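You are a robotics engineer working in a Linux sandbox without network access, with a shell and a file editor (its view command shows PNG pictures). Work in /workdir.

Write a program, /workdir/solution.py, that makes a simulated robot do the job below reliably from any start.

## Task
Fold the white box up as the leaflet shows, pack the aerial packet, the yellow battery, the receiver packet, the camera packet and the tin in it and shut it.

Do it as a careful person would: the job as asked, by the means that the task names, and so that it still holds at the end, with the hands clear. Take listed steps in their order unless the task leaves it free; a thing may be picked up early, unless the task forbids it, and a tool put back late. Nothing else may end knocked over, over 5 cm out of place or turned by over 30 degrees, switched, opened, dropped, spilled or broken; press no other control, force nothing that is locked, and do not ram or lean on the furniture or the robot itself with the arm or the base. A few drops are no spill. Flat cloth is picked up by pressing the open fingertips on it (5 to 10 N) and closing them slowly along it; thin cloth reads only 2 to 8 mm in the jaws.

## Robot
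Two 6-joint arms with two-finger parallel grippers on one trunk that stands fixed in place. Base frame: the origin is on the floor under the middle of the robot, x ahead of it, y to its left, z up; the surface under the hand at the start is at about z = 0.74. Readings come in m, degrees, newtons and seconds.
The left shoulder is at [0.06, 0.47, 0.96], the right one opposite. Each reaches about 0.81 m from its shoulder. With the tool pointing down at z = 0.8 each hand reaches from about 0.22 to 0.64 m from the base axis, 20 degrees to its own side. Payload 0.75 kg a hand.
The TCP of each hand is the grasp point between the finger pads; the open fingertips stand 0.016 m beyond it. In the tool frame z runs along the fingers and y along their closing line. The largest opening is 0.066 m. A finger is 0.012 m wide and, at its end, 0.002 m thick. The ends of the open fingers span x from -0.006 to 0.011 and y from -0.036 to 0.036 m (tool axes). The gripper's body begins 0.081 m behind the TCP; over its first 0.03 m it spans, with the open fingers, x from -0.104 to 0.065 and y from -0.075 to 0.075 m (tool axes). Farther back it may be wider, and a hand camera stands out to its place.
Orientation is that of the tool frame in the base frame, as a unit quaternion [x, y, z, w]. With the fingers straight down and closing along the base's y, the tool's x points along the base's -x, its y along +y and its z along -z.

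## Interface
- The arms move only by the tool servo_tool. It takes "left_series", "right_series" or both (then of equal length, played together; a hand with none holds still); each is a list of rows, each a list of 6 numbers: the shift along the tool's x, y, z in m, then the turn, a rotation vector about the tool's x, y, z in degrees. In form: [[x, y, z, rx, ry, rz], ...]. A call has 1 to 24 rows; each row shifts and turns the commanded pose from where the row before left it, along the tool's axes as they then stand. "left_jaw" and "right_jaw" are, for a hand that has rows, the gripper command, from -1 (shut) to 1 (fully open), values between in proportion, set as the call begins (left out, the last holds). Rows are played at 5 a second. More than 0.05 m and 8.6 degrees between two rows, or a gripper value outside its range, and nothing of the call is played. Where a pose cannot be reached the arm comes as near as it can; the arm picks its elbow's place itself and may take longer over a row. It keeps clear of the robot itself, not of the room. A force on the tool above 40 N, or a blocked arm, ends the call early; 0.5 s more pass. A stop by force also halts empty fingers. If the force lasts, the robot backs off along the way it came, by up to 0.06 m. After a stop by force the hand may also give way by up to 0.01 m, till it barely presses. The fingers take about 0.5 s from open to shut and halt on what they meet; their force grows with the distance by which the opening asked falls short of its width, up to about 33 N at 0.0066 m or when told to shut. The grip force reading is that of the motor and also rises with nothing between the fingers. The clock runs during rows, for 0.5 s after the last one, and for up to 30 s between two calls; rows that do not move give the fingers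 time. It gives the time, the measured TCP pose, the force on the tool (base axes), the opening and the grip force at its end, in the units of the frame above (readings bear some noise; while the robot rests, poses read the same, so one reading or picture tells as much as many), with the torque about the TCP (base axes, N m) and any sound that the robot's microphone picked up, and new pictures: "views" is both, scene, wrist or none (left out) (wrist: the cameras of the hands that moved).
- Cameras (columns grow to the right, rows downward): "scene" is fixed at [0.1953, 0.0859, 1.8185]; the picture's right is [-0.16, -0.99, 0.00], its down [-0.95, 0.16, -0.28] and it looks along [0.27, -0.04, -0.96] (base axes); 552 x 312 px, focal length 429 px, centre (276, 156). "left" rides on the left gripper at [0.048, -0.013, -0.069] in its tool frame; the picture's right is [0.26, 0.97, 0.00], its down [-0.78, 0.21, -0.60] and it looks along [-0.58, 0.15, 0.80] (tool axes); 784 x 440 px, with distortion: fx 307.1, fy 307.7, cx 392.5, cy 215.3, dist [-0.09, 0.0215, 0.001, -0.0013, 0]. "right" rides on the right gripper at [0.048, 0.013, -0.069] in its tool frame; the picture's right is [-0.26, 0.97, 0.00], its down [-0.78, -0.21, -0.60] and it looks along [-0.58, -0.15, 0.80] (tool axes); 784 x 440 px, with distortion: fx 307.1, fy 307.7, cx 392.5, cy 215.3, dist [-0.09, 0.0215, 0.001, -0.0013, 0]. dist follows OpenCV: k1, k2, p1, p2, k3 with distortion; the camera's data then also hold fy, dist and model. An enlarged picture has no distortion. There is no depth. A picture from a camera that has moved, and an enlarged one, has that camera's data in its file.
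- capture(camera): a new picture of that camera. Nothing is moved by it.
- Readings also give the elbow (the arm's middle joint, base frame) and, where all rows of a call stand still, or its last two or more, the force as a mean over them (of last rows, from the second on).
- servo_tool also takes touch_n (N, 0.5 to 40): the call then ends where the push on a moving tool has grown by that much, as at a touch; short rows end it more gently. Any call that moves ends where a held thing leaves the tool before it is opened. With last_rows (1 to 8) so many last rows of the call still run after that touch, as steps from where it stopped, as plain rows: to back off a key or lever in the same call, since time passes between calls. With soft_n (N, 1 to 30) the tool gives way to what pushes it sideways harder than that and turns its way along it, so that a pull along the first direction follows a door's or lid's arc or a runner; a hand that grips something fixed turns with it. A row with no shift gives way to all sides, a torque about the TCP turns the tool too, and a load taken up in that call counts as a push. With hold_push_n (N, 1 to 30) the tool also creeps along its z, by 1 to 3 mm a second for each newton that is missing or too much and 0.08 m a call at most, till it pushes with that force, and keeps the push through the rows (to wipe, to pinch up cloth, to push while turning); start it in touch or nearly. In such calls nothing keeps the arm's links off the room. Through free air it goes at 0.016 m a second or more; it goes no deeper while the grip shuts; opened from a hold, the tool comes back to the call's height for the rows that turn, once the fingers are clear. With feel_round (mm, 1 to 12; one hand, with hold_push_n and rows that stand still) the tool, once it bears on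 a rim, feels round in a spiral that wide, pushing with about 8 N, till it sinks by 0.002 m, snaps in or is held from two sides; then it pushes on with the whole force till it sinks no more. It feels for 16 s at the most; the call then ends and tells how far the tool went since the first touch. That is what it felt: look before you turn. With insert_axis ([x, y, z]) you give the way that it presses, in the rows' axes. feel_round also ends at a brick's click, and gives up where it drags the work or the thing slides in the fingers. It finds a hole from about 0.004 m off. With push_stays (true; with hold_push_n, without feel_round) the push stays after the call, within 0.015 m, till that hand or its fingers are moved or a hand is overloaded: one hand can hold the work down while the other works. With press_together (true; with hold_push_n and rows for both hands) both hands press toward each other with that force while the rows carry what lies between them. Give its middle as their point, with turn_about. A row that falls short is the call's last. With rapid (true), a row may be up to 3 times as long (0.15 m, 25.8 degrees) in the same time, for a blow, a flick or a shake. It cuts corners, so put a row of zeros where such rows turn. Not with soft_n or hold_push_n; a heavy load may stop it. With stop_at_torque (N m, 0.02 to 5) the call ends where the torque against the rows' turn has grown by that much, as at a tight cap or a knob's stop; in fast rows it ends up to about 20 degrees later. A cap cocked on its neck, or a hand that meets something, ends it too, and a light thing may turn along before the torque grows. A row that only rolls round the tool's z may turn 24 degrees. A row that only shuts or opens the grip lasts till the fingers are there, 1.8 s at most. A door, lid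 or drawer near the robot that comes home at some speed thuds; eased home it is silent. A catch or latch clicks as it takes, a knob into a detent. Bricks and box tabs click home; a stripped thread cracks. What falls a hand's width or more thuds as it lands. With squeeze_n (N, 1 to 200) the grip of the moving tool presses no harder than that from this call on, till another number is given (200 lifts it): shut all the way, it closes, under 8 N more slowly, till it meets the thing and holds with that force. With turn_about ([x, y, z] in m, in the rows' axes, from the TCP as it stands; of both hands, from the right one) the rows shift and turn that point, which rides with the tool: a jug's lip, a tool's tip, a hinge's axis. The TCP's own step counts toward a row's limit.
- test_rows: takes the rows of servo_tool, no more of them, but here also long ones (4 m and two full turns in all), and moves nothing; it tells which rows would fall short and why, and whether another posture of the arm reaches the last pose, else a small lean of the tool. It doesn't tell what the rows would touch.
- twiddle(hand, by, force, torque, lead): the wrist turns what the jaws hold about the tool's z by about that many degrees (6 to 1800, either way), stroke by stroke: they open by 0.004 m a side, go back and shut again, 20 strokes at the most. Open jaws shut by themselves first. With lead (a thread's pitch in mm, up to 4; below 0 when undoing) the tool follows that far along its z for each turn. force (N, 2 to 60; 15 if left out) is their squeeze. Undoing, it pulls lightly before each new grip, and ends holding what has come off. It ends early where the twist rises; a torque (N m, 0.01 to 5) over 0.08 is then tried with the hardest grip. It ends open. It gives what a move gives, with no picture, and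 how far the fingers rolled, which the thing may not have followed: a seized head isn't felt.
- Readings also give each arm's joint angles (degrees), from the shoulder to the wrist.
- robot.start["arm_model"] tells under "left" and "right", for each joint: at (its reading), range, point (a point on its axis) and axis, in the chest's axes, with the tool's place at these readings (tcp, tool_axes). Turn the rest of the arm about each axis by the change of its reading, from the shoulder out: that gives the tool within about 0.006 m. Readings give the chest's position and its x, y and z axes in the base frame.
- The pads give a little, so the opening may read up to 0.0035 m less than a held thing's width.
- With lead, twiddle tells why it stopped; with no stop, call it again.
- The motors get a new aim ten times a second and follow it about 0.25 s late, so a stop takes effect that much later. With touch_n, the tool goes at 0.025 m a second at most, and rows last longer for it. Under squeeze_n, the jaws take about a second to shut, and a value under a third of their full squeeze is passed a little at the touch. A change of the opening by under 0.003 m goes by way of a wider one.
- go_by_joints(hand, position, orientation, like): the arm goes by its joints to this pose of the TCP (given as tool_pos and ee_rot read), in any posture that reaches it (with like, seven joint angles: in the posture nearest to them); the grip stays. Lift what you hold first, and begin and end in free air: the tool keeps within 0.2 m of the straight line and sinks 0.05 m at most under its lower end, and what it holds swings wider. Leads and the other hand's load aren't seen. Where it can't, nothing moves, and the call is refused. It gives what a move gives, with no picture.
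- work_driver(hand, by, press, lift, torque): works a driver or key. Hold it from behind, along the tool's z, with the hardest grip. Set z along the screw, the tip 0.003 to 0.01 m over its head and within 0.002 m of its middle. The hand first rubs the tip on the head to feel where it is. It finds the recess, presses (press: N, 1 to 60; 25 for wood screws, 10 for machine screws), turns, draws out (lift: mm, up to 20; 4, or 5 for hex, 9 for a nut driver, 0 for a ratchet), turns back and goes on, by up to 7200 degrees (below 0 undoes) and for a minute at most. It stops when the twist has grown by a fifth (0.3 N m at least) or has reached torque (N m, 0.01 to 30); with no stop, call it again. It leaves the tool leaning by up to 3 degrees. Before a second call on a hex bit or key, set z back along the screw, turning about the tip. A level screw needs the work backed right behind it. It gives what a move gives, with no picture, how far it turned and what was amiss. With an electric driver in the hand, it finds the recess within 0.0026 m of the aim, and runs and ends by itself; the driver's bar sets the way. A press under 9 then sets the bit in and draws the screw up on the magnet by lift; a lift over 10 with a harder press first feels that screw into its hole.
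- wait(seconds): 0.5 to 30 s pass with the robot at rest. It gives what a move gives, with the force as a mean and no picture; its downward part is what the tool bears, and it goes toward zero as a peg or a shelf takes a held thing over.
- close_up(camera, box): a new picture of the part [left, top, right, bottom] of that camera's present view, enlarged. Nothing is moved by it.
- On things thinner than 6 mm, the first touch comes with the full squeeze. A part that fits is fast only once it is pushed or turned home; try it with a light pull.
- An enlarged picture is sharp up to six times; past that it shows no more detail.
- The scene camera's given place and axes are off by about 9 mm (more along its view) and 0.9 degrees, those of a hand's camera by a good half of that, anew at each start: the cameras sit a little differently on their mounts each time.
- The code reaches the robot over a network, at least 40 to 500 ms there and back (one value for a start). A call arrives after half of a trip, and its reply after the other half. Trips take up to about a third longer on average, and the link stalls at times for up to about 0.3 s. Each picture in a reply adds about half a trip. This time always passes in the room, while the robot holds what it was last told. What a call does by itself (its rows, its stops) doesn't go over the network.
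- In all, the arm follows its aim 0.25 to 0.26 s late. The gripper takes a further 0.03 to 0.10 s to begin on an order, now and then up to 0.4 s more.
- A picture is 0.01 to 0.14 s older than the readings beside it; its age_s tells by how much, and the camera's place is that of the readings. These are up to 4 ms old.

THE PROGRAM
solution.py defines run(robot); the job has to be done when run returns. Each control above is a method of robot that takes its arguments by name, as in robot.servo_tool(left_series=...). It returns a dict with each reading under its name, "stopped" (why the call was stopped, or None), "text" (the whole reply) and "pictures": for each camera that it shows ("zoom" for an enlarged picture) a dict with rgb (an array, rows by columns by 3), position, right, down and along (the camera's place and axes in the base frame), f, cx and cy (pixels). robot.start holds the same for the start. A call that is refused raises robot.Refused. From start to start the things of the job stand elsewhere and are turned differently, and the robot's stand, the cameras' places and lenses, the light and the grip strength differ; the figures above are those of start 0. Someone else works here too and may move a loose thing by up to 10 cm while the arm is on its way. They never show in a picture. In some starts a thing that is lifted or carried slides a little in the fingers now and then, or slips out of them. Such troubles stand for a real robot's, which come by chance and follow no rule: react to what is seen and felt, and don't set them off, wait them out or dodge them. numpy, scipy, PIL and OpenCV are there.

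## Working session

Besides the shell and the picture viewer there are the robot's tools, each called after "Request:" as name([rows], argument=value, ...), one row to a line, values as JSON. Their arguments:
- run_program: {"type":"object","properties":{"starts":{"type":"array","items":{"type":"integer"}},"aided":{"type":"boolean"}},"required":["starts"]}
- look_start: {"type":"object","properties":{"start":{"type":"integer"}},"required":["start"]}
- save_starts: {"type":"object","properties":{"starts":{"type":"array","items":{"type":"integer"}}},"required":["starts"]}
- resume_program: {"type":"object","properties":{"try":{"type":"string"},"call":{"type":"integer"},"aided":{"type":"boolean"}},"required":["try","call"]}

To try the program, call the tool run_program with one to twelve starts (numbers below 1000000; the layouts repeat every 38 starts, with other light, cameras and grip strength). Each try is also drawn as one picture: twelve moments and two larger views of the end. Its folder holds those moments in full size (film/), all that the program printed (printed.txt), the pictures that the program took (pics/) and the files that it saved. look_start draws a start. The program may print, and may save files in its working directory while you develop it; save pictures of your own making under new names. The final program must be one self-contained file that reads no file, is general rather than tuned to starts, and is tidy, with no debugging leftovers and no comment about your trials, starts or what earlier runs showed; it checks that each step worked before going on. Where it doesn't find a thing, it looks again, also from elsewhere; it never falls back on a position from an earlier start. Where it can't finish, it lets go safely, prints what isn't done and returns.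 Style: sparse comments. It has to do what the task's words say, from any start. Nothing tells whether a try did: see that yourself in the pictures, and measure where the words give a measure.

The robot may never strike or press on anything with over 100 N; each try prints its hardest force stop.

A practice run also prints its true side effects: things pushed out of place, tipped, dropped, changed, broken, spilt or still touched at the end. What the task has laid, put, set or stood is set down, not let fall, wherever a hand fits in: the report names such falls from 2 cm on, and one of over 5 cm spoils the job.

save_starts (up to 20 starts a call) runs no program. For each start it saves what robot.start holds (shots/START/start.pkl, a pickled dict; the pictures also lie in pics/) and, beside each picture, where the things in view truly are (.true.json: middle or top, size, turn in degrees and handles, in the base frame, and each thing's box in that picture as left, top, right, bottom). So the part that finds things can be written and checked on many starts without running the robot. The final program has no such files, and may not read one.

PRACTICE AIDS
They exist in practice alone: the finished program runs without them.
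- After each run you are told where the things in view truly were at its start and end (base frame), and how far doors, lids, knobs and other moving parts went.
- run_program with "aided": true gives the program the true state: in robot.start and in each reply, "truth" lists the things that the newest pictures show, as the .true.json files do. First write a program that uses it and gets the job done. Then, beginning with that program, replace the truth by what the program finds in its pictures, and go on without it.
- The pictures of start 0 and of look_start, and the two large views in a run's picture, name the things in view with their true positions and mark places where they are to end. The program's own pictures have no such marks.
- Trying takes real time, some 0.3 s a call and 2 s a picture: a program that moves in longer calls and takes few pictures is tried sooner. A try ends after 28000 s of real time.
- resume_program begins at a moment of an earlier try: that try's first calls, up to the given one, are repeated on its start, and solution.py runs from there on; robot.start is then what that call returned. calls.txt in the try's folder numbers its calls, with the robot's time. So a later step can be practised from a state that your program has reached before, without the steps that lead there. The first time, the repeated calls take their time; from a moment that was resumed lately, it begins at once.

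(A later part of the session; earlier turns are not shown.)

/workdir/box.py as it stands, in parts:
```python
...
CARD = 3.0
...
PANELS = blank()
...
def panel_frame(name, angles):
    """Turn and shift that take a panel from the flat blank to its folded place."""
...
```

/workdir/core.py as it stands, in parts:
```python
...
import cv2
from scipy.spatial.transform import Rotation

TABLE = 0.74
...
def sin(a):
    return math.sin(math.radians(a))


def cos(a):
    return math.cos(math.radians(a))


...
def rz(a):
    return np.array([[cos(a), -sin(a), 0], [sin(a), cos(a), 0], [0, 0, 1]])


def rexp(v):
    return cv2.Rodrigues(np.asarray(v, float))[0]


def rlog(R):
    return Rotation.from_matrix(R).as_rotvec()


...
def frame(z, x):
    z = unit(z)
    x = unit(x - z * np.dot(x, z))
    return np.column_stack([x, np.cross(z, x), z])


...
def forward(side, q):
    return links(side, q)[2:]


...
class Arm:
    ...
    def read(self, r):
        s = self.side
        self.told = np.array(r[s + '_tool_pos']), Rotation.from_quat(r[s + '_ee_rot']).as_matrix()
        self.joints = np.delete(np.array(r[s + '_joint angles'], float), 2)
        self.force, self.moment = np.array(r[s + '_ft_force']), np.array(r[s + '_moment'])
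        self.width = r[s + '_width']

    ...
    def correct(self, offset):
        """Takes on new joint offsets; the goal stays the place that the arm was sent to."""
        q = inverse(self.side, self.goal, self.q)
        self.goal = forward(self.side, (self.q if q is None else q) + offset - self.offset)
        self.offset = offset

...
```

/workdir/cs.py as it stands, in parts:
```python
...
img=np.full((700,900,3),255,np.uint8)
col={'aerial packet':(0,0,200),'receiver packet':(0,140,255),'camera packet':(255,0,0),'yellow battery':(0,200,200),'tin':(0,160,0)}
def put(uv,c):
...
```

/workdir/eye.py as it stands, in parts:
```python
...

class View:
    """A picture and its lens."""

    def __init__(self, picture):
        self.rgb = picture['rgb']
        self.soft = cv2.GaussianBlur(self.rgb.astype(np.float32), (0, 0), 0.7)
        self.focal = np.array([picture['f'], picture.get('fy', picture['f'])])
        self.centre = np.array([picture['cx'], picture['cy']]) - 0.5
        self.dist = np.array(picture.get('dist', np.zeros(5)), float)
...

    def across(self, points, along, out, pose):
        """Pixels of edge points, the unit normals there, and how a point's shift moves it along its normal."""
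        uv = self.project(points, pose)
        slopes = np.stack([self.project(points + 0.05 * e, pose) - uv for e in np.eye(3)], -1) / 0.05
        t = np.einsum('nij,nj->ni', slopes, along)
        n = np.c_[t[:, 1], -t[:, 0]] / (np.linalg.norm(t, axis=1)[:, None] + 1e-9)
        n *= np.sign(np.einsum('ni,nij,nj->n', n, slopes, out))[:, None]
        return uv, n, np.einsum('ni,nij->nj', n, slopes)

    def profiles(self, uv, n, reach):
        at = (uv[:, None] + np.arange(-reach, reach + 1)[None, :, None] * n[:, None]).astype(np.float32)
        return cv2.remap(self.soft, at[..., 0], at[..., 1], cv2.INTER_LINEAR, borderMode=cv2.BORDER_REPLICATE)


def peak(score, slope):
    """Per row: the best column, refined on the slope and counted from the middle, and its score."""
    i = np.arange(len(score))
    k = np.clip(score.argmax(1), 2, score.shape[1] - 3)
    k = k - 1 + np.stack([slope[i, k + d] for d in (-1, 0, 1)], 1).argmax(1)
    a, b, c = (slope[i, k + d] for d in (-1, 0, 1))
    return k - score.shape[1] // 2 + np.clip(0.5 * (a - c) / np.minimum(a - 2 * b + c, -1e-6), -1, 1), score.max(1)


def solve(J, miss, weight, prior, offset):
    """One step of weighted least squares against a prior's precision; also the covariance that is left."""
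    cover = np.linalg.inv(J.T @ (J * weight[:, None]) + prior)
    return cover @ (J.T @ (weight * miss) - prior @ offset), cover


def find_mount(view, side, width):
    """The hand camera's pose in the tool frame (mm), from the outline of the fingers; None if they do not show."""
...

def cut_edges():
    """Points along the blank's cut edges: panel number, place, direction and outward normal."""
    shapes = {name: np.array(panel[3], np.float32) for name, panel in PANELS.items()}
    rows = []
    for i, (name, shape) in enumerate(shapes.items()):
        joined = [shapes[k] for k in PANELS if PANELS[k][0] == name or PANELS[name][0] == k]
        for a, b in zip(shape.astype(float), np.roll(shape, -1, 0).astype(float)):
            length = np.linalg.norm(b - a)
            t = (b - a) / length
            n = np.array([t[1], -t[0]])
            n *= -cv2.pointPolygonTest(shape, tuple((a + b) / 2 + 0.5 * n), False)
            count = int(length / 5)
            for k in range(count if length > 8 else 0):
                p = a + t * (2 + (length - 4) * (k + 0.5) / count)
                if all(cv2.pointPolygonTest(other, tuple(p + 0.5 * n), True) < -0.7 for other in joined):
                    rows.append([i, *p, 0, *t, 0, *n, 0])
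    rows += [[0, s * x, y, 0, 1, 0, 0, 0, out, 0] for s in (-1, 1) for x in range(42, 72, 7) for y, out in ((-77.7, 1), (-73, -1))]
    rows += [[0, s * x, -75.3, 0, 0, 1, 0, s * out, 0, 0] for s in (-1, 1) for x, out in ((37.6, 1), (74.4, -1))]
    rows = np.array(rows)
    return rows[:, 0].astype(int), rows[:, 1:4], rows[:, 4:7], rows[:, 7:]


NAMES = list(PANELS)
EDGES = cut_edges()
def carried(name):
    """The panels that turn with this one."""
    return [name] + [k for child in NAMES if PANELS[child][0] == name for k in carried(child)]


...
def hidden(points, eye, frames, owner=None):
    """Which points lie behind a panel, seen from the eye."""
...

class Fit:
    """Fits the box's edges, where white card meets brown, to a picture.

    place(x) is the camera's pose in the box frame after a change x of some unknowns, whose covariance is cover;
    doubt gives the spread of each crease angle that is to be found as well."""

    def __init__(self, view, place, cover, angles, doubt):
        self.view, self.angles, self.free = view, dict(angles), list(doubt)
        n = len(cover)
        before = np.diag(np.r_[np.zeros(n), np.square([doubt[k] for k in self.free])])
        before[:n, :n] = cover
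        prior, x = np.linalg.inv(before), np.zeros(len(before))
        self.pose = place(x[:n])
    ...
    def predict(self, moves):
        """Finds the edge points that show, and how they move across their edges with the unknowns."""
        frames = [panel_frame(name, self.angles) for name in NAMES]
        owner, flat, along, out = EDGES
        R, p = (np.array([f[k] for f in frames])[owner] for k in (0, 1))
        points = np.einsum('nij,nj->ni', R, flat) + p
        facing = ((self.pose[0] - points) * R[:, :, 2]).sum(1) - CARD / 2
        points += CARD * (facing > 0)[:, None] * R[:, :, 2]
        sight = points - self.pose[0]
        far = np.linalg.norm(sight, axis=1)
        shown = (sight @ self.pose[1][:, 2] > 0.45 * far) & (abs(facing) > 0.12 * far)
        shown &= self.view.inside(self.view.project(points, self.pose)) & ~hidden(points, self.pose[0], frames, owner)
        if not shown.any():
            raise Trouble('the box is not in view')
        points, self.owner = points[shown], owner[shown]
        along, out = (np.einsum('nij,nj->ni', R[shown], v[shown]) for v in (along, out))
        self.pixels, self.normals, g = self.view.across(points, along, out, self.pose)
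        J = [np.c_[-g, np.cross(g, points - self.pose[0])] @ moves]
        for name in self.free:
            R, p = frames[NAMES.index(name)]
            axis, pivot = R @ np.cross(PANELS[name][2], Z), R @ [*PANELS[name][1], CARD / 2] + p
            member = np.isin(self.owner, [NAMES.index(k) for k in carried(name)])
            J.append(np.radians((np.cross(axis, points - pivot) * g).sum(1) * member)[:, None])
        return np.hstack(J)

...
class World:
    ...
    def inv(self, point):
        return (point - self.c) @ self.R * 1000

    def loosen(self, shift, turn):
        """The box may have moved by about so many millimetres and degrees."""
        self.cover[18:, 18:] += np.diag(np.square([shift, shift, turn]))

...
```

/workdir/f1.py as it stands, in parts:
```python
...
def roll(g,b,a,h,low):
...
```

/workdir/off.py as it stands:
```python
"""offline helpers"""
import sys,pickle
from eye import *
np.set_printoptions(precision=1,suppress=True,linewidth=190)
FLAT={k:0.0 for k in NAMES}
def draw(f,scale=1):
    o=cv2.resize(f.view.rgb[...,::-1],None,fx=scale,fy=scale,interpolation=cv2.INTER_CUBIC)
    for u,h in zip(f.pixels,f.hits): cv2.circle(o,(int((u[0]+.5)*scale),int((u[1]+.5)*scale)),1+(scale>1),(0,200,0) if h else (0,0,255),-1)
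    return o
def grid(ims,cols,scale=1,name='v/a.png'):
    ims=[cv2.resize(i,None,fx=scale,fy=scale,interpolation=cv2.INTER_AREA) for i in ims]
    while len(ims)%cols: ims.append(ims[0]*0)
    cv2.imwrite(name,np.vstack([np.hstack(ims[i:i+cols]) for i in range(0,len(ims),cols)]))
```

View /workdir/v/a.png

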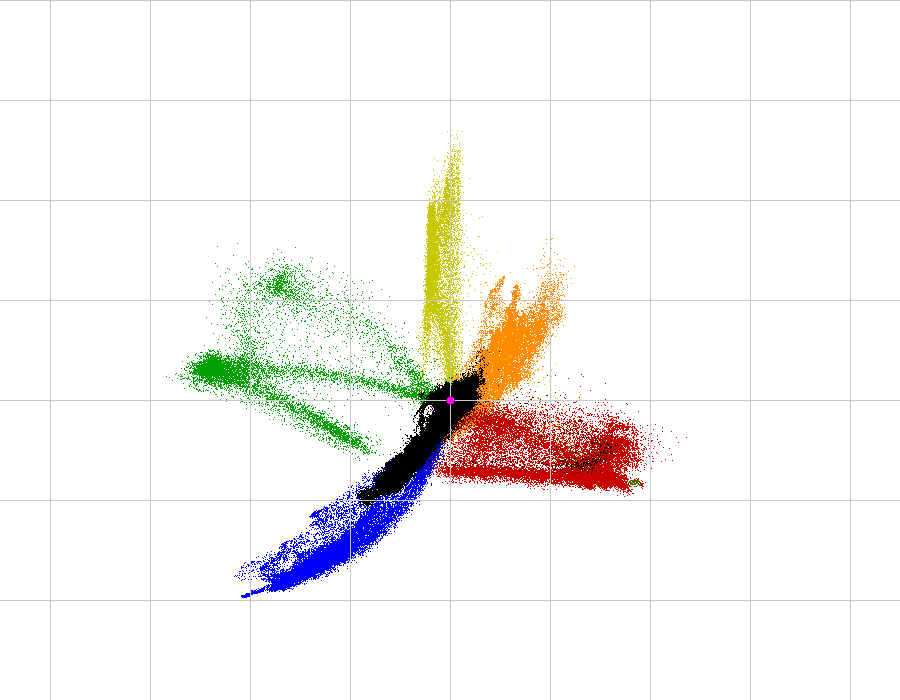

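```bash
cd /workdir
python3 - <<'E'
s=open('eye.py').read()
head=s[:s.index('class View:')]
a=s.index('def peak('); b=s.index('def cut_edges')
helpers=s[a:b]
view='''# Colours as log(red / green) and log(green / blue), counted from the table's.
COLOURS = {'table': (0, 0), 'tape': (0.1, 0.07), 'white': (-0.2, -0.3), 'slate': (-0.42, -0.5),
           'aerial packet': (0.75, -0.3), 'yellow battery': (-0.05, 0.65), 'receiver packet': (0.32, 0.33),
           'camera packet': (-0.62, -0.78), 'tin': (-1.05, 0.25)}


class View:
    """A hand camera's picture and its lens. Poses of cameras are in millimetres."""

    def __init__(self, picture, arm):
        self.side, self.joints, self.width = arm.side, arm.joints, arm.width
        self.soft = cv2.GaussianBlur(picture['rgb'].astype(np.float32), (0, 0), 0.7)
        self.focal = np.array([picture['f'], picture.get('fy', picture['f'])])
        self.centre = np.array([picture['cx'], picture['cy']]) - 0.5
        self.dist = np.array(picture.get('dist', np.zeros(5)), float)
        self.open = np.ones(self.soft.shape[:2], np.uint8)

    def project(self, points, pose):
        d = (points - pose[0]) @ pose[1]
        x, y = np.moveaxis(d[..., :2] / np.maximum(d[..., 2:], 1e-3), -1, 0)
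        k1, k2, p1, p2, _ = self.dist
        r = np.minimum(x * x + y * y, 4)
        g = 1 + k1 * r + k2 * r * r
        bent = np.stack([x * g + 2 * p1 * x * y + p2 * (r + 2 * x * x), y * g + p1 * (r + 2 * y * y) + 2 * p2 * x * y], -1)
        return self.centre + self.focal * bent

    def on_level(self, pixel, pose, height):
        K = np.array([[self.focal[0], 0, self.centre[0]], [0, self.focal[1], self.centre[1]], [0, 0, 1]])
        ray = pose[1] @ np.r_[cv2.undistortPoints(np.array([[pixel]], float), K, self.dist)[0, 0], 1]
        return pose[0] + ray * (height - pose[0][2]) / ray[2]

    def mask_fingers(self, mount):
        for s in (-1, 1):
            corners = [(x, s * (self.width * 500 + y), 17 - d) for d in np.linspace(0, 75, 16)
                       for x in (-3 - 0.37 * d, 9 + 0.22 * d) for y in (0.1 * min(d, 35) - 1, 3 + 0.46 * d)]
            outline = np.clip(self.project(np.array(corners), mount), -3000, 3000).astype(np.int32)
            cv2.fillConvexPoly(self.open, cv2.convexHull(outline), 0)
        self.open = cv2.erode(self.open, np.ones((7, 7), np.uint8), borderValue=0)

    @staticmethod
    def sample(image, pixels):
        at = np.clip(np.round(pixels), 0, np.array(image.shape[1::-1]) - 1).astype(int)
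        return image[at[..., 1], at[..., 0]]

    def shows(self, pixels):
        return self.sample(self.open, pixels) > 0

    def chroma(self):
        return -np.diff(np.log(self.soft + 10), axis=2)

    def table_colour(self):
        """The chroma of the brown that prevails in the picture."""
        chroma = self.chroma()
        return np.median(chroma[(chroma > [0.08, 0.15]).all(2) & (self.soft[..., 0] > 50)], axis=0)

    def masks(self, tint):
        chroma = self.chroma() - tint
        nearest = np.argmin([np.square(chroma - np.float32(c)).sum(2) for c in COLOURS.values()], axis=0)
        masks = {name: (nearest == i) & (self.soft.max(2) > 20) for i, name in enumerate(COLOURS)}
        masks['table'] |= masks['tape']
        masks['white'] &= self.soft[..., 2] > 1.1 * np.median(self.soft[..., 2][masks['table']])
        return masks

'''+s[s.index('    def across('):a]
open('eye_a.py','w').write(head+view+helpers)
open('eye_b.py','w').write(s[b:s.index('class Fit:')])
E
cat > eye_c.py <<'E'
class Fit:
    """Fits the box's edges, where white card meets brown, to a picture.

    place(x) is the camera's pose in the box frame after a change x of some unknowns, whose covariance is cover;
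    doubt gives the spread of each crease angle that is to be found as well; guess is a camera pose to begin from."""

    def __init__(self, view, place, cover, angles, doubt, balls, guess=None):
        self.view, self.angles, self.free, self.balls = view, dict(angles), list(doubt), balls
        n = len(cover)
        before = np.diag(np.r_[np.zeros(n), np.square([doubt[k] for k in self.free])])
        before[:n, :n] = cover
        prior, x = np.linalg.inv(before), np.zeros(len(before))
        self.share, self.count = 0, 0
        for scale in (() if guess is None else (None,) * 3) + (1, 1, 0.7, 0.5, 0.3, 0.2, 0.1, 0.05, 0, 0):
            self.pose = place(x[:n])
            if scale in (None, 1):
                moves = np.array([np.r_[p - self.pose[0], rlog(R @ self.pose[1].T)]
                                  for p, R in map(place, x[:n] + np.eye(n) * 0.01)]).T / 0.01
            J = self.predict(moves)
            if len(J) < 8:
                return
            if scale is None:
                miss = ((view.project(self.points, guess) - self.pixels) * self.normals).sum(1)
                x += solve(J, miss, np.full(len(J), 0.002), prior, x)[0]
                continue
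            spread = np.sqrt(((J @ before) * J).sum(1))
            loose = np.hypot(np.minimum(scale * spread, 20 if guess is None else 10 * scale), 1.5)
            miss, found = self.measure(loose)
            step = np.zeros(len(x))
            for _ in range(4):
                step, after = solve(J, miss, 0.3 * found / ((0.45 * loose) ** 2 + (miss - J @ step) ** 2), prior, x)
            x += step
            self.angles.update({k: angles[k] + v for k, v in zip(self.free, x[n:])})
        self.hits = found & (abs(miss - J @ step) < 1.5)
        self.share, self.count = self.hits.mean(), self.hits.sum()
        self.change, self.cover = x[:n], after[:n, :n]
        self.spread = dict(zip(self.free, np.sqrt(np.diag(after)[n:])))

    def predict(self, moves):
        """Finds the edge points that show, and how they move across their edges with the unknowns."""
        frames = [panel_frame(name, self.angles) for name in NAMES]
        owner, flat, along, out = EDGES
        R, p = (np.array([f[k] for f in frames])[owner] for k in (0, 1))
        points = np.einsum('nij,nj->ni', R, flat) + p
        facing = ((self.pose[0] - points) * R[:, :, 2]).sum(1) - CARD / 2
        points += CARD * (facing > 0)[:, None] * R[:, :, 2]
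        sight = points - self.pose[0]
        far = np.linalg.norm(sight, axis=1)
        shown = (sight @ self.pose[1][:, 2] > 0.45 * far) & (abs(facing) > 0.12 * far)
        shown &= self.view.shows(self.view.project(points, self.pose))
        shown &= ~hidden(points, self.pose[0], frames, owner) & ~behind(points, self.pose[0], self.balls)
        self.points, self.owner = points[shown], owner[shown]
        along, out = (np.einsum('nij,nj->ni', R[shown], v[shown]) for v in (along, out))
        self.pixels, self.normals, g = self.view.across(self.points, along, out, self.pose)
        J = [np.c_[-g, np.cross(g, self.points - self.pose[0])] @ moves]
        for name in self.free:
            R, p = frames[NAMES.index(name)]
            axis, pivot = R @ np.cross(PANELS[name][2], Z), R @ [*PANELS[name][1], CARD / 2] + p
            member = np.isin(self.owner, [NAMES.index(k) for k in carried(name)])
            J.append(np.radians((np.cross(axis, self.points - pivot) * g).sum(1) * member)[:, None])
        return np.hstack(J)

    def measure(self, loose):
        reach = int(2.2 * loose.max()) + 1
        v = self.view.profiles(self.pixels, self.normals, reach + 3) + 6
        blue, brown = v[..., 2], np.log(v[..., 0] / v[..., 2])
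        outer = np.maximum(brown[:, 6:], brown[:, 5:-1])
        slope = (blue[:, 2:-4] - blue[:, 4:-2]) / (blue[:, :-6] + blue[:, 6:])
        edge = (outer - brown[:, :-6] > 0.2) & (blue[:, :-6] > 45) & (blue[:, :-6] > 1.25 * blue[:, 5:-1]) & (v[:, 5:-1, 0] > 40)
        near = np.exp(-0.125 * (np.arange(-reach, reach + 1) / loose[:, None]) ** 2)
        miss, score = peak(np.where(edge & (near > 0.5), np.minimum(slope, 0.25), 0) * near, slope)
        return miss, score > 0.05


def behind(points, eye, balls):
    """Which points lie behind one of the balls, seen from the eye."""
    sight, centres = points - eye, balls[:, :3] - eye
    t = np.clip(sight @ centres.T / np.square(sight).sum(1)[:, None], 0, 1)
    return (np.linalg.norm(t[..., None] * sight[:, None] - centres, axis=2) < balls[:, 3]).any(1)


CELL = 4
GRID = np.stack(np.meshgrid(np.arange(0, 900, CELL), np.arange(-700, 700, CELL), [TABLE * 1000], indexing='ij'), -1)[:, :, 0]


def from_above(view, pose, mask):
    """A mask of the picture, laid on the table."""
    pixels = view.project(GRID, pose)
    return view.sample(mask, pixels) & view.shows(pixels) & ((GRID - pose[0]) @ pose[1][:, 2] > 0)


def outlines(angles):
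    """Each panel's corners in the box frame."""
    frames = {name: panel_frame(name, angles) for name in NAMES}
    return {name: np.array([(x, y, CARD / 2) for x, y in PANELS[name][3]]) @ R.T + p for name, (R, p) in frames.items()}


def match_outline(white, brown, shapes, eye, centre, yaws):
    """The place and turn at which the shapes, seen from the eye, part white from brown best."""
    best, half = (-np.inf, None), 90
    signed = white.astype(np.float32) - brown
    for yaw in yaws:
        mask = np.zeros((2 * half + 1,) * 2, np.float32)
        for shape in shapes:
            corners = shape @ rz(yaw).T + centre
            corners = eye + (corners - eye) * ((centre[2] - eye[2]) / (corners[:, 2] - eye[2]))[:, None]
            cv2.fillPoly(mask, [np.round((corners - centre)[:, 1::-1] / CELL + half).astype(np.int32)], 1)
        score = cv2.filter2D(signed, -1, mask - cv2.GaussianBlur(mask, (0, 0), 4), borderType=cv2.BORDER_CONSTANT)
        score -= cv2.filter2D(brown.astype(np.float32), -1, 0.05 * mask, borderType=cv2.BORDER_CONSTANT)
        i = np.unravel_index(score.argmax(), score.shape)
        best = max(best, (score[i], np.r_[GRID[i][:2], yaw]), key=lambda c: c[0])
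    return best[1]


SIZES = {'aerial packet': (96, 24, 22), 'yellow battery': (64, 30, 21), 'receiver packet': (54, 38, 20),
         'camera packet': (48, 36, 22), 'tin': (43, 43, 22)}
BEARINGS = np.array([(cos(a), sin(a)) for a in range(0, 360, 15)])


class Thing:
    """One of the things to pack: its middle (mm, base frame), the turn of its length, and its size as it lies."""

    def __init__(self, name, centre, yaw, size):
        self.name, self.centre, self.yaw, self.size = name, np.array(centre, float), yaw, np.array(size, float)
        self.round = name == 'tin' and size[0] == size[1]

    def corners(self):
        flat = BEARINGS if self.round else [(1, 1), (-1, 1), (-1, -1), (1, -1)]
        return np.array([(x, y, z) for z in (-1, 1) for x, y in flat]) * self.size / 2 @ rz(self.yaw).T + self.centre


def fit_thing(name, view, pose, outline, level):
    """The thing whose outline comes nearest to a patch of its colour, and the misfit in millimetres."""
    length, width, height = SIZES[name]
    extent = (outline @ BEARINGS.T).max(0)
    best = (np.inf, None)
    for handicap, size in ((0, (length, width, height)), (0.7, (length, height, width))):
        middle = view.on_level(outline.mean(0), pose, level + size[2] / 2)
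        scale = (middle - pose[0]) @ pose[1][:, 2] / view.focal[0]

        def misses(x):
            corners = Thing(name, middle + [x[0], x[1], 0], x[2], size).corners()
            return np.r_[((view.project(corners, pose) @ BEARINGS.T).max(0) + x[3] - extent) * scale, x[3] * scale]

        def evenness(yaw):
            miss = misses([0, 0, yaw, 0])[:-1]
            return np.square(miss + np.roll(miss, len(miss) // 2)).sum()

        found = least_squares(misses, [0, 0, min(range(0, 180, 12), key=evenness), 0], diff_step=0.01, max_nfev=20)
        thing = Thing(name, middle + [*found.x[:2], 0], found.x[2], size)
        best = min(best, (handicap + math.sqrt(np.square(found.fun).mean()), thing), key=lambda c: c[0])
    return best


class World:
    """What is known of the arms' joint offsets, the box's place and angles, and the things around it."""

    PARTS = {'left': slice(0, 6), 'right': slice(6, 12)}

    def __init__(self, rig):
        self.rig = rig
        self.state = np.r_[np.zeros(12), 400, 0, 0]
        self.cover = np.diag(np.square([0.7, 0.7, 0.7, 2.5, 2, 2.5] * 2 + [1, 1, 1]))
        self.angles = dict.fromkeys(NAMES, 0.0)
        self.mirror = np.eye(3)
        self.mounts, self.tints, self.things = {}, {}, {}

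    @property
    def place(self):
        return self.state[12:]

    @property
    def origin(self):
        return np.r_[self.place[:2], TABLE * 1000]

    @property
    def R(self):
        return rz(self.place[2]) @ self.mirror

    def to_base(self, points):
        return self.origin + np.asarray(points, float) @ self.R.T

    def to_box(self, points):
        return (points - self.origin) @ self.R

    def loosen(self, shift, turn):
        """The box may have moved by about so many millimetres and degrees."""
        self.cover[12:, 12:] += np.diag(np.square([shift, shift, turn]))

    def camera(self, view, state=None):
        p, R = forward(view.side, view.joints + (self.state if state is None else state)[self.PARTS[view.side]])
        mount = self.mounts[view.side]
        return p * 1000 + R @ mount[0], R @ mount[1]

    def in_box(self, pose, place):
        turn = self.mirror @ rz(place[2]).T
        return turn @ (pose[0] - [*place[:2], TABLE * 1000]), turn @ pose[1]

    def fit(self, view, doubt=None, angles=None, guess=None):
        def place(x):
            state = self.state + x[:15]
            p, R = self.camera(view, state)
            return self.in_box((p + x[15:18], rexp(np.radians(x[18:])) @ R), state[12:])

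        cover = np.diag(np.square([0] * 15 + [0.7] * 3 + [0.25] * 3))
        cover[:15, :15] = self.cover
        balls = view.balls * 1000
        balls[:, :3] = self.to_box(balls[:, :3])
        return Fit(view, place, cover, {**self.angles, **(angles or {})}, doubt or {}, balls, guess)

    def accept(self, fit):
        self.state, self.cover, self.angles = self.state + fit.change[:15], fit.cover[:15, :15], fit.angles
        for side, arm in self.rig.arms.items():
            arm.correct(self.state[self.PARTS[side]])

    def search(self, view):
        """Where the box seems to lie in a wide view, whatever was thought before."""
        pose, masks = self.camera(view), view.masks(self.tints[view.side])
        shapes = [shape @ self.mirror for shape in outlines(self.angles).values()]
        white, brown = (from_above(view, pose, masks[k]) for k in ('white', 'table'))
        rough = match_outline(white, brown, shapes, pose[0], self.origin, range(-90, 90, 6))
        return match_outline(white, brown, shapes, pose[0], np.r_[rough[:2], TABLE * 1000], rough[2] + np.arange(-4, 5, 2))

    def spot_things(self, view):
        """The things that show whole in a picture."""
        pose, masks, seen = self.camera(view), view.masks(self.tints[view.side]), {}
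        for name in SIZES:
            mask = cv2.morphologyEx(masks[name].astype(np.uint8), cv2.MORPH_OPEN, np.ones((2, 2), np.uint8), anchor=(0, 0))
            mask = masks[name] & (cv2.dilate(mask, np.ones((3, 3), np.uint8)) > 0)
            count, labels, stats, _ = cv2.connectedComponentsWithStats(cv2.dilate(mask.astype(np.uint8), np.ones((5, 5), np.uint8)))
            fits = []
            for i in 1 + np.argsort(-stats[1:, cv2.CC_STAT_AREA])[:3]:
                outline = cv2.convexHull(np.argwhere(mask & (labels == i))[:, ::-1].astype(np.int32))[:, 0].astype(float)
                if cv2.contourArea(outline.astype(np.float32)) > 150 and view.shows(outline).all():
                    fits.append(fit_thing(name, view, pose, outline, TABLE * 1000))
            misfit, thing = min(fits, key=lambda c: c[0], default=(np.inf, None))
            if misfit < 30:
                thing.misfit = misfit
                seen[name] = thing
        return seen
E
sed -i 's/^from scipy.spatial.transform import Rotation/from scipy.optimize import least_squares\nfrom scipy.spatial.transform import Rotation/' core.py
cat eye_a.py eye_b.py eye_c.py > eye.py; rm eye_?.py
cat > t1.py <<'E'
from off import *
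import types,time
def load(d):
    v=d['view']; pic=dict(rgb=v['rgb'],f=v['focal'][0],fy=v['focal'][1],cx=v['centre'][0]+.5,cy=v['centre'][1]+.5,dist=v['dist'])
    w=View(pic,types.SimpleNamespace(side=d['name'],joints=v['joints'],width=d['arms'][d['name']][1])); w.rgb=v['rgb']; w.balls=np.zeros((0,4)); return w
if __name__=='__main__':
  ims=[]
  for n in (4,6,12,24,26,28,31,33):
    S=pickle.load(open(f'runs/054_start{n}/shots.pkl','rb')); b=World(types.SimpleNamespace(arms={})); V=[load(d) for d in S]
    T={t['name']:t for d in S for t in d['things']}
    for d,v in zip(S,V):
        if v.side not in b.mounts or d['tag']=='cal':
            mt=find_mount(v,v.side,v.width)
            if mt is not None: b.mounts[v.side]=mt
    for d,v in zip(S,V):
        if v.side in b.mounts: v.mask_fingers(b.mounts[v.side])
        if d['tag']=='A': b.tints[v.side]=v.table_colour()
    for d,v in zip(S,V):
        if d['tag']!='A' or v.side not in b.mounts: continue
        o=[]; t0=time.time()
        for m in (1,-1):
            b.mirror=np.diag([1.,m,1]); b.state=np.r_[np.zeros(12),400,0,0]; b.cover[12:,12:]=np.diag([100,100,30.])**2
            pl=b.search(v); b.state[12:]=pl; f=b.fit(v,guess=b.in_box(b.camera(v),pl)); o.append((f.count,m,pl,f))
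        c,m,pl,f=max(o,key=lambda c:c[0]); print(n,v.side,[(x[0],round(x[3].share,2)) for x in o],m,S[0]['mirror'][1,1],pl-S[0]['box'],pl+f.change[12:15]-S[0]['box'],round(time.time()-t0,1))
        im=draw(f); im[v.open==0]//=3; im[v.open==0]+=np.uint8([40,0,40]); ims.append(im)
  grid(ims,4,0.5)
E
python3 t1.py
```

```text
4 left [(np.int64(71), np.float64(0.26)), (np.int64(59), np.float64(0.27))] 1 1.0 [ 478.  206. -116.] [ 499.   205.  -114.4] 1.7
4 right [(np.int64(120), np.float64(0.75)), (np.int64(54), np.float64(0.49))] 1 1.0 [-2. 10.  0.] [-1.2  0.   0.7] 2.1
6 left [(np.int64(170), np.float64(0.81)), (np.int64(62), np.float64(0.28))] 1 1.0 [-12.  11.  -2.] [-10.5  -3.1  -1.9] 2.1
6 right [(np.int64(52), np.float64(0.24)), (np.int64(42), np.float64(0.38))] 1 1.0 [376. -61. -62.] [384.9 -64.7 -62.5] 2.1
12 left [(np.int64(72), np.float64(0.87)), (np.int64(31), np.float64(0.42))] 1 1.0 [63. 19.  7.] [27.4 -5.   5.2] 2.0
12 right [(np.int64(168), np.float64(0.74)), (np.int64(58), np.float64(0.29))] 1 1.0 [-17.  19.  -1.] [ 7.3 -7.8 -0.5] 2.0
24 left [(np.int64(45), np.float64(0.65)), (np.int64(48), np.float64(0.49))] -1 -1.0 [40. 12. 86.] [27.2  9.3 82.9] 1.7
24 right [(np.int64(63), np.float64(0.47)), (np.int64(119), np.float64(0.9))] -1 -1.0 [-12.  16.   0.] [-3.3 -6.4  0.6] 1.6
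26 left [(np.int64(36), np.float64(0.33)), (np.int64(28), np.float64(0.23))] 1 1.0 [255. 147.  94.] [249.5 137.2  92. ] 1.6
26 right [(np.int64(141), np.float64(0.88)), (np.int64(59), np.float64(0.16))] 1 1.0 [ 23. -21.   0.] [-8.7 11.3  1.2] 1.6
28 left [(np.int64(146), np.float64(0.76)), (np.int64(64), np.float64(0.38))] 1 1.0 [ 3. 17. -2.] [-8.2 -7.9 -1.5] 1.6
28 right [(np.int64(52), np.float64(0.29)), (np.int64(53), np.float64(0.23))] -1 1.0 [ 327.  -95. -118.] [ 305.   -94.3 -117.4] 1.6
31 left [(np.int64(94), np.float64(0.93)), (np.int64(25), np.float64(0.22))] 1 1.0 [-46.   2.  -5.] [-40.4   5.1  -4.9] 1.8
31 right [(np.int64(182), np.float64(0.86)), (np.int64(52), np.float64(0.28))] 1 1.0 [-6.  2. -3.] [10.4 -0.1 -2.8] 1.9
33 left [(np.int64(9), np.float64(0.08)), (np.int64(21), np.float64(0.23))] -1 1.0 [-152.   82.  -17.] [-111.4   90.    -2.9] 1.9
33 right [(np.int64(177), np.float64(0.77)), (np.int64(77), np.float64(0.35))] 1 1.0 [ 4. -6. -1.] [ 5.8 -1.5 -1.1] 1.9
```

View /workdir/v/a.png

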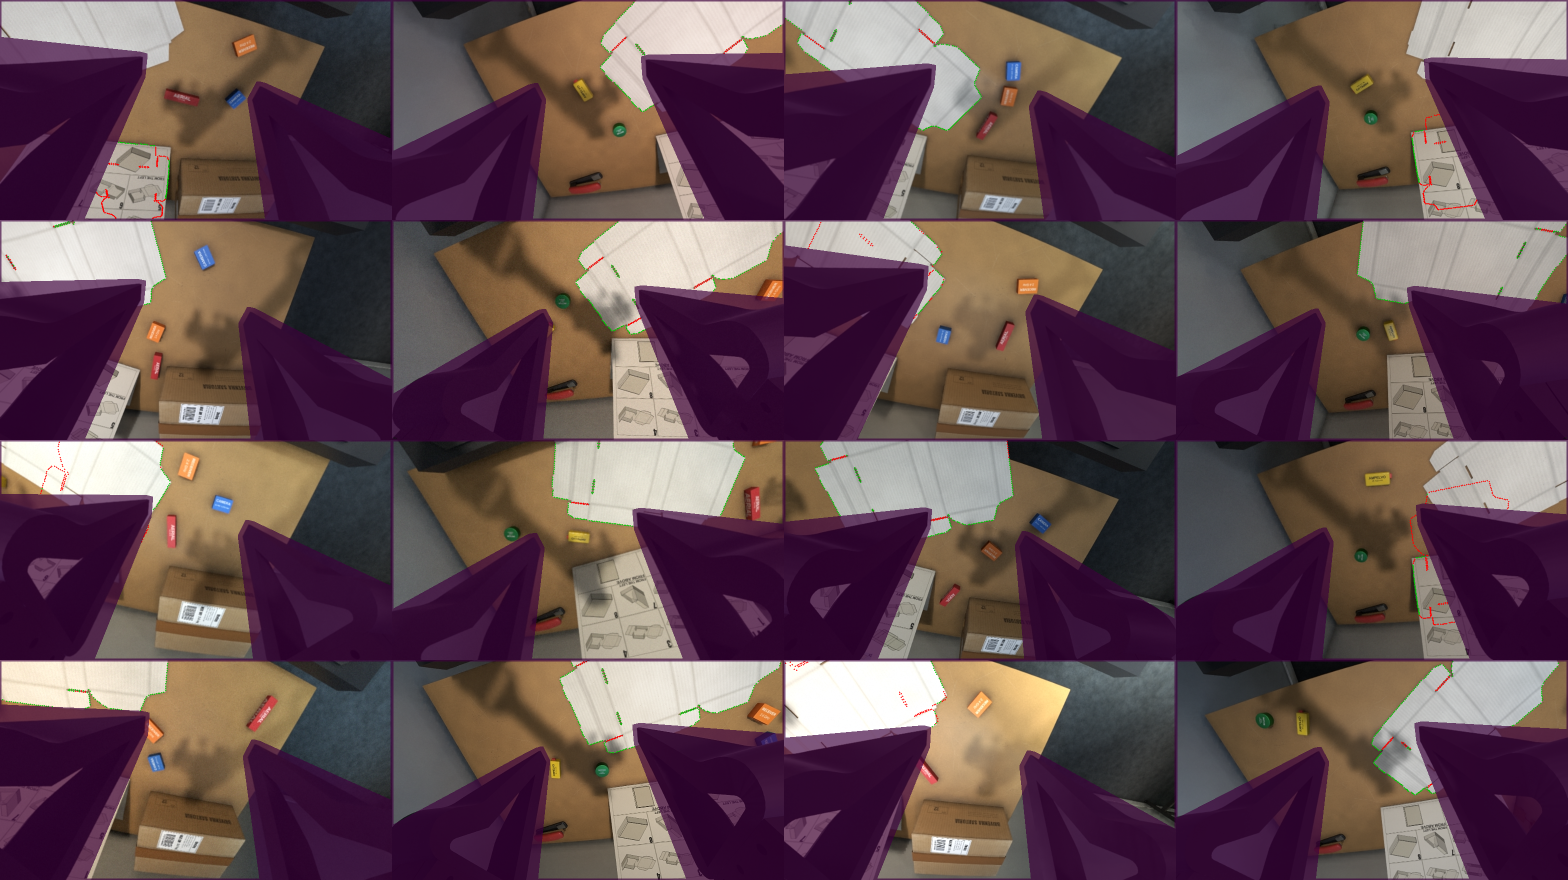

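```bash
cd /workdir; cat > t2.py <<'E'
from t1 import *
for n in (4,6,12,24,26,28,31):
    S=pickle.load(open(f'runs/054_start{n}/shots.pkl','rb')); b=World(types.SimpleNamespace(arms={})); V=[load(d) for d in S]
    T={t['name']:t for d in S for t in d['things']}; b.mounts=S[-1]['mounts']; b.state[:12]=S[-1]['state'][:12]
    for d,v in zip(S,V):
        v.mask_fingers(b.mounts[v.side])
        if d['tag']=='A': b.tints[v.side]=v.table_colour()
    for d,v in zip(S,V):
        t0=time.time(); o=[]
        for k,t in b.spot_things(v).items():
            e=t.centre-np.array(T[k]['centre'])*1000 if k in T else np.zeros(3)
            o.append(f"{k[:3]} {t.misfit:.1f} [{e[0]:.0f} {e[1]:.0f}] {(t.yaw-T[k]['yaw']+90)%180-90:.0f}"+('*' if t.size[1]<t.size[2] else ''))
        if o: print(n,v.side[0],d['tag'],' | '.join(o),round(time.time()-t0,1))
E
python3 t2.py
```

```text
4 l A aer 0.8 [-8 6] 1 | rec 0.8 [-9 5] 1 | cam 1.5 [-8 6] -1 0.3
4 l B aer 0.5 [-8 5] 0 | cam 0.8 [-8 6] 0 0.3
4 r A aer 6.4 [400 -727] 8 | yel 1.1 [-4 -2] 2 | tin 1.1 [-6 -0] 50 0.4
4 r B aer 6.3 [395 -728] 10 | tin 1.0 [-5 -1] -81 0.3
4 l cal aer 4.5 [565 -886] -57 | yel 1.6 [-1 3] -17 | tin 1.1 [-1 1] 80 0.4
4 l cal aer 2.6 [538 -898] -65 | yel 1.2 [-2 6] 5 | tin 1.0 [-4 3] -67 0.4
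4 r cal rec 1.1 [-10 1] 1 0.3
4 r cal aer 0.7 [-10 1] 0 | rec 1.9 [-12 -0] 0 | cam 1.2 [-9 2] -11 0.4
6 l A aer 0.8 [-1 3] -2 | rec 1.4 [-2 3] 0 | cam 0.9 [-1 3] -0 0.3
6 l B aer 0.7 [0 -0] -1 | rec 0.7 [-1 -0] 1 0.3
6 r A aer 6.1 [314 -784] -78 | yel 1.2 [-3 6] 0 | tin 0.9 [-1 5] 36 0.3
6 r B aer 6.4 [314 -790] -76 | tin 1.0 [0 -1] -75 0.3
6 l cal yel 1.4 [1 4] -0 0.3
6 l cal yel 1.2 [2 4] -1 | tin 1.0 [2 4] 11 0.3
6 r cal aer 0.7 [1 1] 3 | rec 1.2 [-1 -2] -70 0.3
6 r cal aer 0.8 [3 7] 3 | rec 2.4 [382 -31] 37 0.3
12 l A aer 1.0 [-2 -1] 1 | rec 0.9 [-4 -2] 1 | cam 0.8 [-6 -4] -1 0.3
12 l B aer 0.6 [-3 -4] 1 | rec 0.7 [-4 -5] 2 0.3
12 r A tin 1.2 [-4 -10] 10 0.3
12 r B yel 1.2 [-1 -13] 2 0.3
12 l cal aer 2.3 [321 -917] 27 | yel 2.0 [9 -14] -2 | tin 1.1 [1 -3] -13 0.4
12 l cal aer 2.8 [297 -947] -23 | yel 1.9 [6 -11] -2 | tin 0.9 [0 -1] -23 0.4
12 r cal cam 1.5 [-12 2] -79 0.3
12 r cal cam 1.6 [-9 -9] -79 0.3
24 l A aer 0.9 [5 -4] -0 | rec 0.7 [5 -5] 1 | cam 1.4 [7 -4] 3 0.3
24 l B aer 0.6 [4 -4] 0 | cam 0.9 [5 -4] 1 0.2
24 r A aer 5.7 [358 -920] -88 | yel 4.7 [-27 -6] 81 | tin 1.0 [1 -5] 64 0.3
24 r B aer 5.7 [355 -922] -87 | yel 1.7 [-4 -7] 2 | tin 1.0 [1 -7] 83 0.3
24 r cal aer 0.9 [1 1] 7 | cam 1.3 [4 1] 8 0.3
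24 r cal yel 0.7 [-1 -3] 1 | cam 1.5 [4 2] -86 0.3
24 l cal tin 0.9 [1 -7] 20 0.3
26 l A aer 0.8 [6 -4] 1 | rec 2.1 [5 -8] -3* | cam 1.0 [7 -2] 2 0.3
26 r A yel 1.2 [26 -19] 0 | tin 0.8 [26 -29] 12 0.3
26 r B yel 0.8 [17 -16] -0 | tin 0.7 [16 -27] 87 0.3
26 l cal tin 1.5 [-5 0] -8 0.4
26 l cal yel 0.8 [-0 -2] -0 | tin 1.2 [-3 3] -29 0.4
28 l A aer 0.9 [-4 -15] -1 | rec 0.9 [-2 -13] 0 | cam 1.3 [-1 -10] -0 0.3
28 l B aer 0.8 [-0 -13] -1 | rec 0.7 [0 -11] -0 0.3
28 r A aer 5.9 [170 -702] -66 | yel 1.0 [-4 -9] 0 | tin 0.9 [-3 -7] -73 0.3
28 r B aer 6.3 [169 -701] -64 | tin 1.0 [-2 -7] 43 0.3
28 l cal tin 1.2 [3 -15] 67 0.3
28 r cal cam 1.0 [-2 3] 4 0.3
31 l A aer 0.8 [2 -4] -2 | cam 1.3 [-2 -10] -0 0.3
31 l B cam 1.0 [0 -6] -2 0.3
31 r A yel 1.2 [3 3] 1 | rec 0.7 [1 6] -1 | tin 0.9 [2 3] -80 0.3
31 r B yel 0.9 [3 3] -0 | tin 0.8 [2 3] -11 0.3
31 l cal aer 2.4 [645 -1152] 33 | yel 1.7 [7 0] -7 | tin 1.1 [2 2] -51 0.3
31 l cal aer 2.4 [639 -1194] 26 | yel 1.2 [8 -13] -9 | tin 1.0 [5 -7] -36 0.4
31 r cal aer 1.0 [8 13] -4 0.3
31 r cal aer 0.8 [5 12] -4 | rec 0.5 [5 2] 1 | cam 3.6 [-345 280] 62* 0.3
```

```bash
cd /workdir; cut -c1-420 runs/037_start9/printed.txt; echo; cut -c1-250 runs/043_start9/printed.txt; echo; cut -c1-330 runs/045_start9/printed.txt | tail -9; echo; cut -c1-200 runs/053_start9/printed.txt; tail -3 runs/053_start9/calls.txt | cut -c1-200
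```

```text
press z=7.1 12:[6 -6 17][5 -6 18] 18:[8 -8 21][6 -7 20] 20:[6 -7 24][6 -7 23]
near side: met[53 0][12 14]:0.1 0/0/8>5 0/0/12>10 1/0/15>14 1/1/16>11 2/1/18>14 4/3/18>16 9/7/18>14 11/9/18>18 13/12/17>14 17/14/17>14 18/16/18>13 23/20/19>15 n=19 r=42 L[17 -5 23] set[56 17][-1 -1]:4.9 [407, -66, 741] -4 0
 met[53 0][12 15]:4.9 1/5/8>7 1/5/10>10 1/5/10>7 5/8/11>8 10/12/13>8 12/14/14>12 16/18/12>8 20/21/14>12 22/24/12>7 n=12 r=42 L[12 -5 23] [27 33][9 3]:56.7 [-3 35][4 1]:97.4 [-23 26][3 6]:135.2 | set 81.7 [406, -65, 741] -3 0
far side: met[38 10][-1 -2]:0.5 6/0/8>9 n=8 r=35 L[-9 5 30] set[56 8][-6 1]:0.1 [406, -65, 741] -3 0
 met[47 3][18 -3]:2.7 6/5/8>11 9/8/11>22 11/10/8>15 14/13/9>19 16/14/7>14 21/19/8>16 24/23/9>15 n=9 r=45 L[-9 1 28] set[58 19][-8 0]:5.2 [404, -68, 741] -5 0
 met[46 6][18 -3]:12.6 8/13/8>8 14/18/9>15 16/20/6>17 16/21/3>7 20/24/5>10 24/27/5>13 n=5 r=47 L[-4 -2 27] [19 40][12 1]:65.2 [-8 39][-0 1]:101.9 [-28 27][-0 4]:137.1 | set 83.2 [403, -68, 741] -6 0
press z=7.3 12:[0 0 19][-1 1 20]
far front ear [29 -57 21]F[-4 -4 1]w66:144.3/83.9 [41 -145 20]F[4 2 -2]w66:73.3/76.7 [92 -43 18]F[-5 -4 -0]w66:132.6/76.7 [99 -43 18]F[-4 -3 1]w14:166.6/82.2 set 100.2 74.4 [403, -69, 741] -6 0
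near front ear [-29 -59 22]F[-2 -4 1]w66:143.5/82.0 [-43 -145 20]F[2 3 -1]w66:73.0/75.2 [-94 -46 21]F[-2 -3 0]w66:131.3/75.2 [-102 -47 17]F[1 1 1]w17:164.9/78.4 set 100.6 73.5 [403, -69, 741] -6 0

press z=6.9 12:[3 -3 18][2 -2 18] 15:[4 -4 19][3 -3 20] 17:[3 -4 20][3 -4 20]
90 0 [44 57] [0 -4] [-5 6] w53 91/72/9 85/107/85/104
105 1 [44 45] [0 -3] [-4 12] w49 91/85/12 91/109/90/106
120 2 [42 40] [-1 -8] [-4 25] w44 91/84/22 92/106/92/104
135 2 [38 13] [-2 10] [-3 1] w39 88/96/44 90/90/90/90
!! 350.1 stopped in row 2 (right hand): the held thing left the tool; the commanded pose is now the
150 0 [31 15] [-3 1] [1 2] w32 89/97/51 90/90/90/90
!! 351.1 stopped in row 3 (right hand): the held thing left the tool; the commanded pose is now the
a [26 15] [1 1] w27 89/97/59 [409, -65, 741] -4 0
b [19 15] [-5 15] w15 90/72/98 [410, -62, 741] -3 0
(9, -8) [17 16] [-5 -1] w13 91/69/104 [410, -61, 742] -3 0
(9, 4) [14 16] [1 -5] w9 90/67/112 [410, -61, 741] -3 0
>> heard: click, click
(9, -8) [13 17] [-3 -2] w9 90/80/101 [410, -61, 743] -3 1
(9, 4) [14 16] [6 -12] w9 90/79/102 [410, -61, 741] -3 0
(14, 0) [13 18] [-3 -6] w8 90/79/101 [410, -61, 743] -3 1
(20, 0) [12 20] [3 -13] w8 90/79/101 [409, -62, 744] -3 2
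open 0 [23 27] [-3 -7] [-3 -2] w28 90/79/100 89/90/89/90
wall_top=79 inner_wall=100 front_wall=90 N_side=89 N_back_ear=-1 F_side=89 F_front_ear=90 N_front_ear=90 [408, -61, 741] -3 0

far back ear [28 74 21]F[-4 4 3]w66:110.5/88.7 [43 148 17]F[5 -3 -3]w66:54.9/88.7 [94 47 19]F[-6 6 2]w66:135.9/88.7 [99 46 17]F[-2 -0 -2]w14:170.0/88.7 set 90.8 88.7 [408, -62, 745] -4 0
>> left hand out of reach, approached as far as the arm can: row 1 (row 1: the arm can't take that pose from this
near back ear [-28 71 21]F[-3 4 1]w66:122.4/88.7 [-43 144 18]F[3 -3 -3]w66:61.4/88.7 [-92 47 22]F[-3 5 1]w66:123.6/88.7 [-99 43 19]F[5 -9 -4]w45:129.2/88.8 set 84.2 89.0 [406, -60, 745] -2 1
press z=7.0 12:[1 0 16][2 2 16] 18:[3 6 22][4 7 21] 21:[6 11 24][7 12 24]
near wing: met[40 0][18 18]:0.3 0/0/8>17 0/1/7>13 2/2/8>14 1/2/9>14 4/5/10>13 6/8/11>14 8/10/12>15 13/13/12>14 16/16/13>13 18/19/14>15 22/23/14>13 n=14 r=40 L[16 9 23] set[50 13][-2 -2]:6.5 [403, -63, 742] -4 0
 met[39 0][17 11]:6.2 1/6/8>16 2/7/5>6 2/8/7>12 5/11/6>7 7/12/8>13 12/18/6>6 14/20/9>10 19/24/9>8 22/28/10>11 n=10 r=39 L[12 6 24] [14 28][8 4]:70.4 [-8 27][5 1]:110.1 [-26 15][4 4]:153.5 | set 90.4 [402, -63, 742] -4 0
far wing: met[38 4][20 -3]:2.2 3/4/8>16 7/8/8>14 12/12/8>18 13/12/6>15 16/16/6>15 22/22/7>14 n=7 r=38 L[-2 2 28] set[50 20][-6 1]:4.8 [402, -62, 742] -3 0
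 met[38 5][19 -1]:7.8 7/11/8>11 8/12/7>15 9/14/4>10 11/15/4>12 15/19/3>11 18/22/2>11 20/24/1>9 24/27/2>8 n=2 r=38 L[-2 -3 26] [14 36][10 -0]:67.6 [-10 33][1 3]:108.8 [-28 15][-2 3]:158.4 | set 93.4 [403, -62, 742] -3 0

eased [88 36] [-4 0] [-81 46] [-0 -2] 89/68/50/90 [404, -59, 741] -3 0
[-85 90] [86 34] [3 2] [-84 91] [1 1] 89/70/51/90 [406, -61, 741] -4 0
[-80 83] [85 34] [3 0] [-78 83] [-4 3] 89/71/72/90 [405, -62, 742] -4 0
[-74 76] [84 34] [8 1] [-70 80] [-6 4] 87/72/91/89 [404, -63, 741] -5 0
[-71 72] [84 34] [9 1] [-67 75] [-9 5] 87/74/98/89 [405, -63, 741] -5 0
[-66 70] [85 35] [13 2] [-64 73] [-15 7] 90/71/107/90 [407, -60, 742] -5 0
[-66 62] [86 35] [15 3] [-64 64] [-12 5] 90/74/110/90 [408, -59, 742] -5 0
[-66 55] [86 37] [17 5] [-64 56] [-13 4] 91/77/113/91 [408, -59, 743] -6 1
off [87 35] [3 6] [-73 56] [2 -5] 87/83/92/89 [407, -61, 741] -6 0
out [87 34] [2 6] [-85 121] [-0 -1] 87/83/92/89 [407, -61, 741] -6 0
pressed [87 31] [1 0] [-57 45] [1 13] 88/94/86/91 [406, -62, 741] -6 0
free [100 113] [-2 -2] [-54 119] [0 -4] 88/95/85/89 [405, -63, 741] -6 0
end [365 190] [-1 -1] [-207 190] [0 -2] -/95/85/- [405, -63, 741] -6 0
wall_top=80 front_wall=90 inner_wall=99 lid_flap=85 lid=95 N_side=90 N_lid_wing=90 F_lid_wing=93 F_side=90
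526 734.5 s go_by_joints
527 736.3 s go_by_joints
528 766.9 s wait
```

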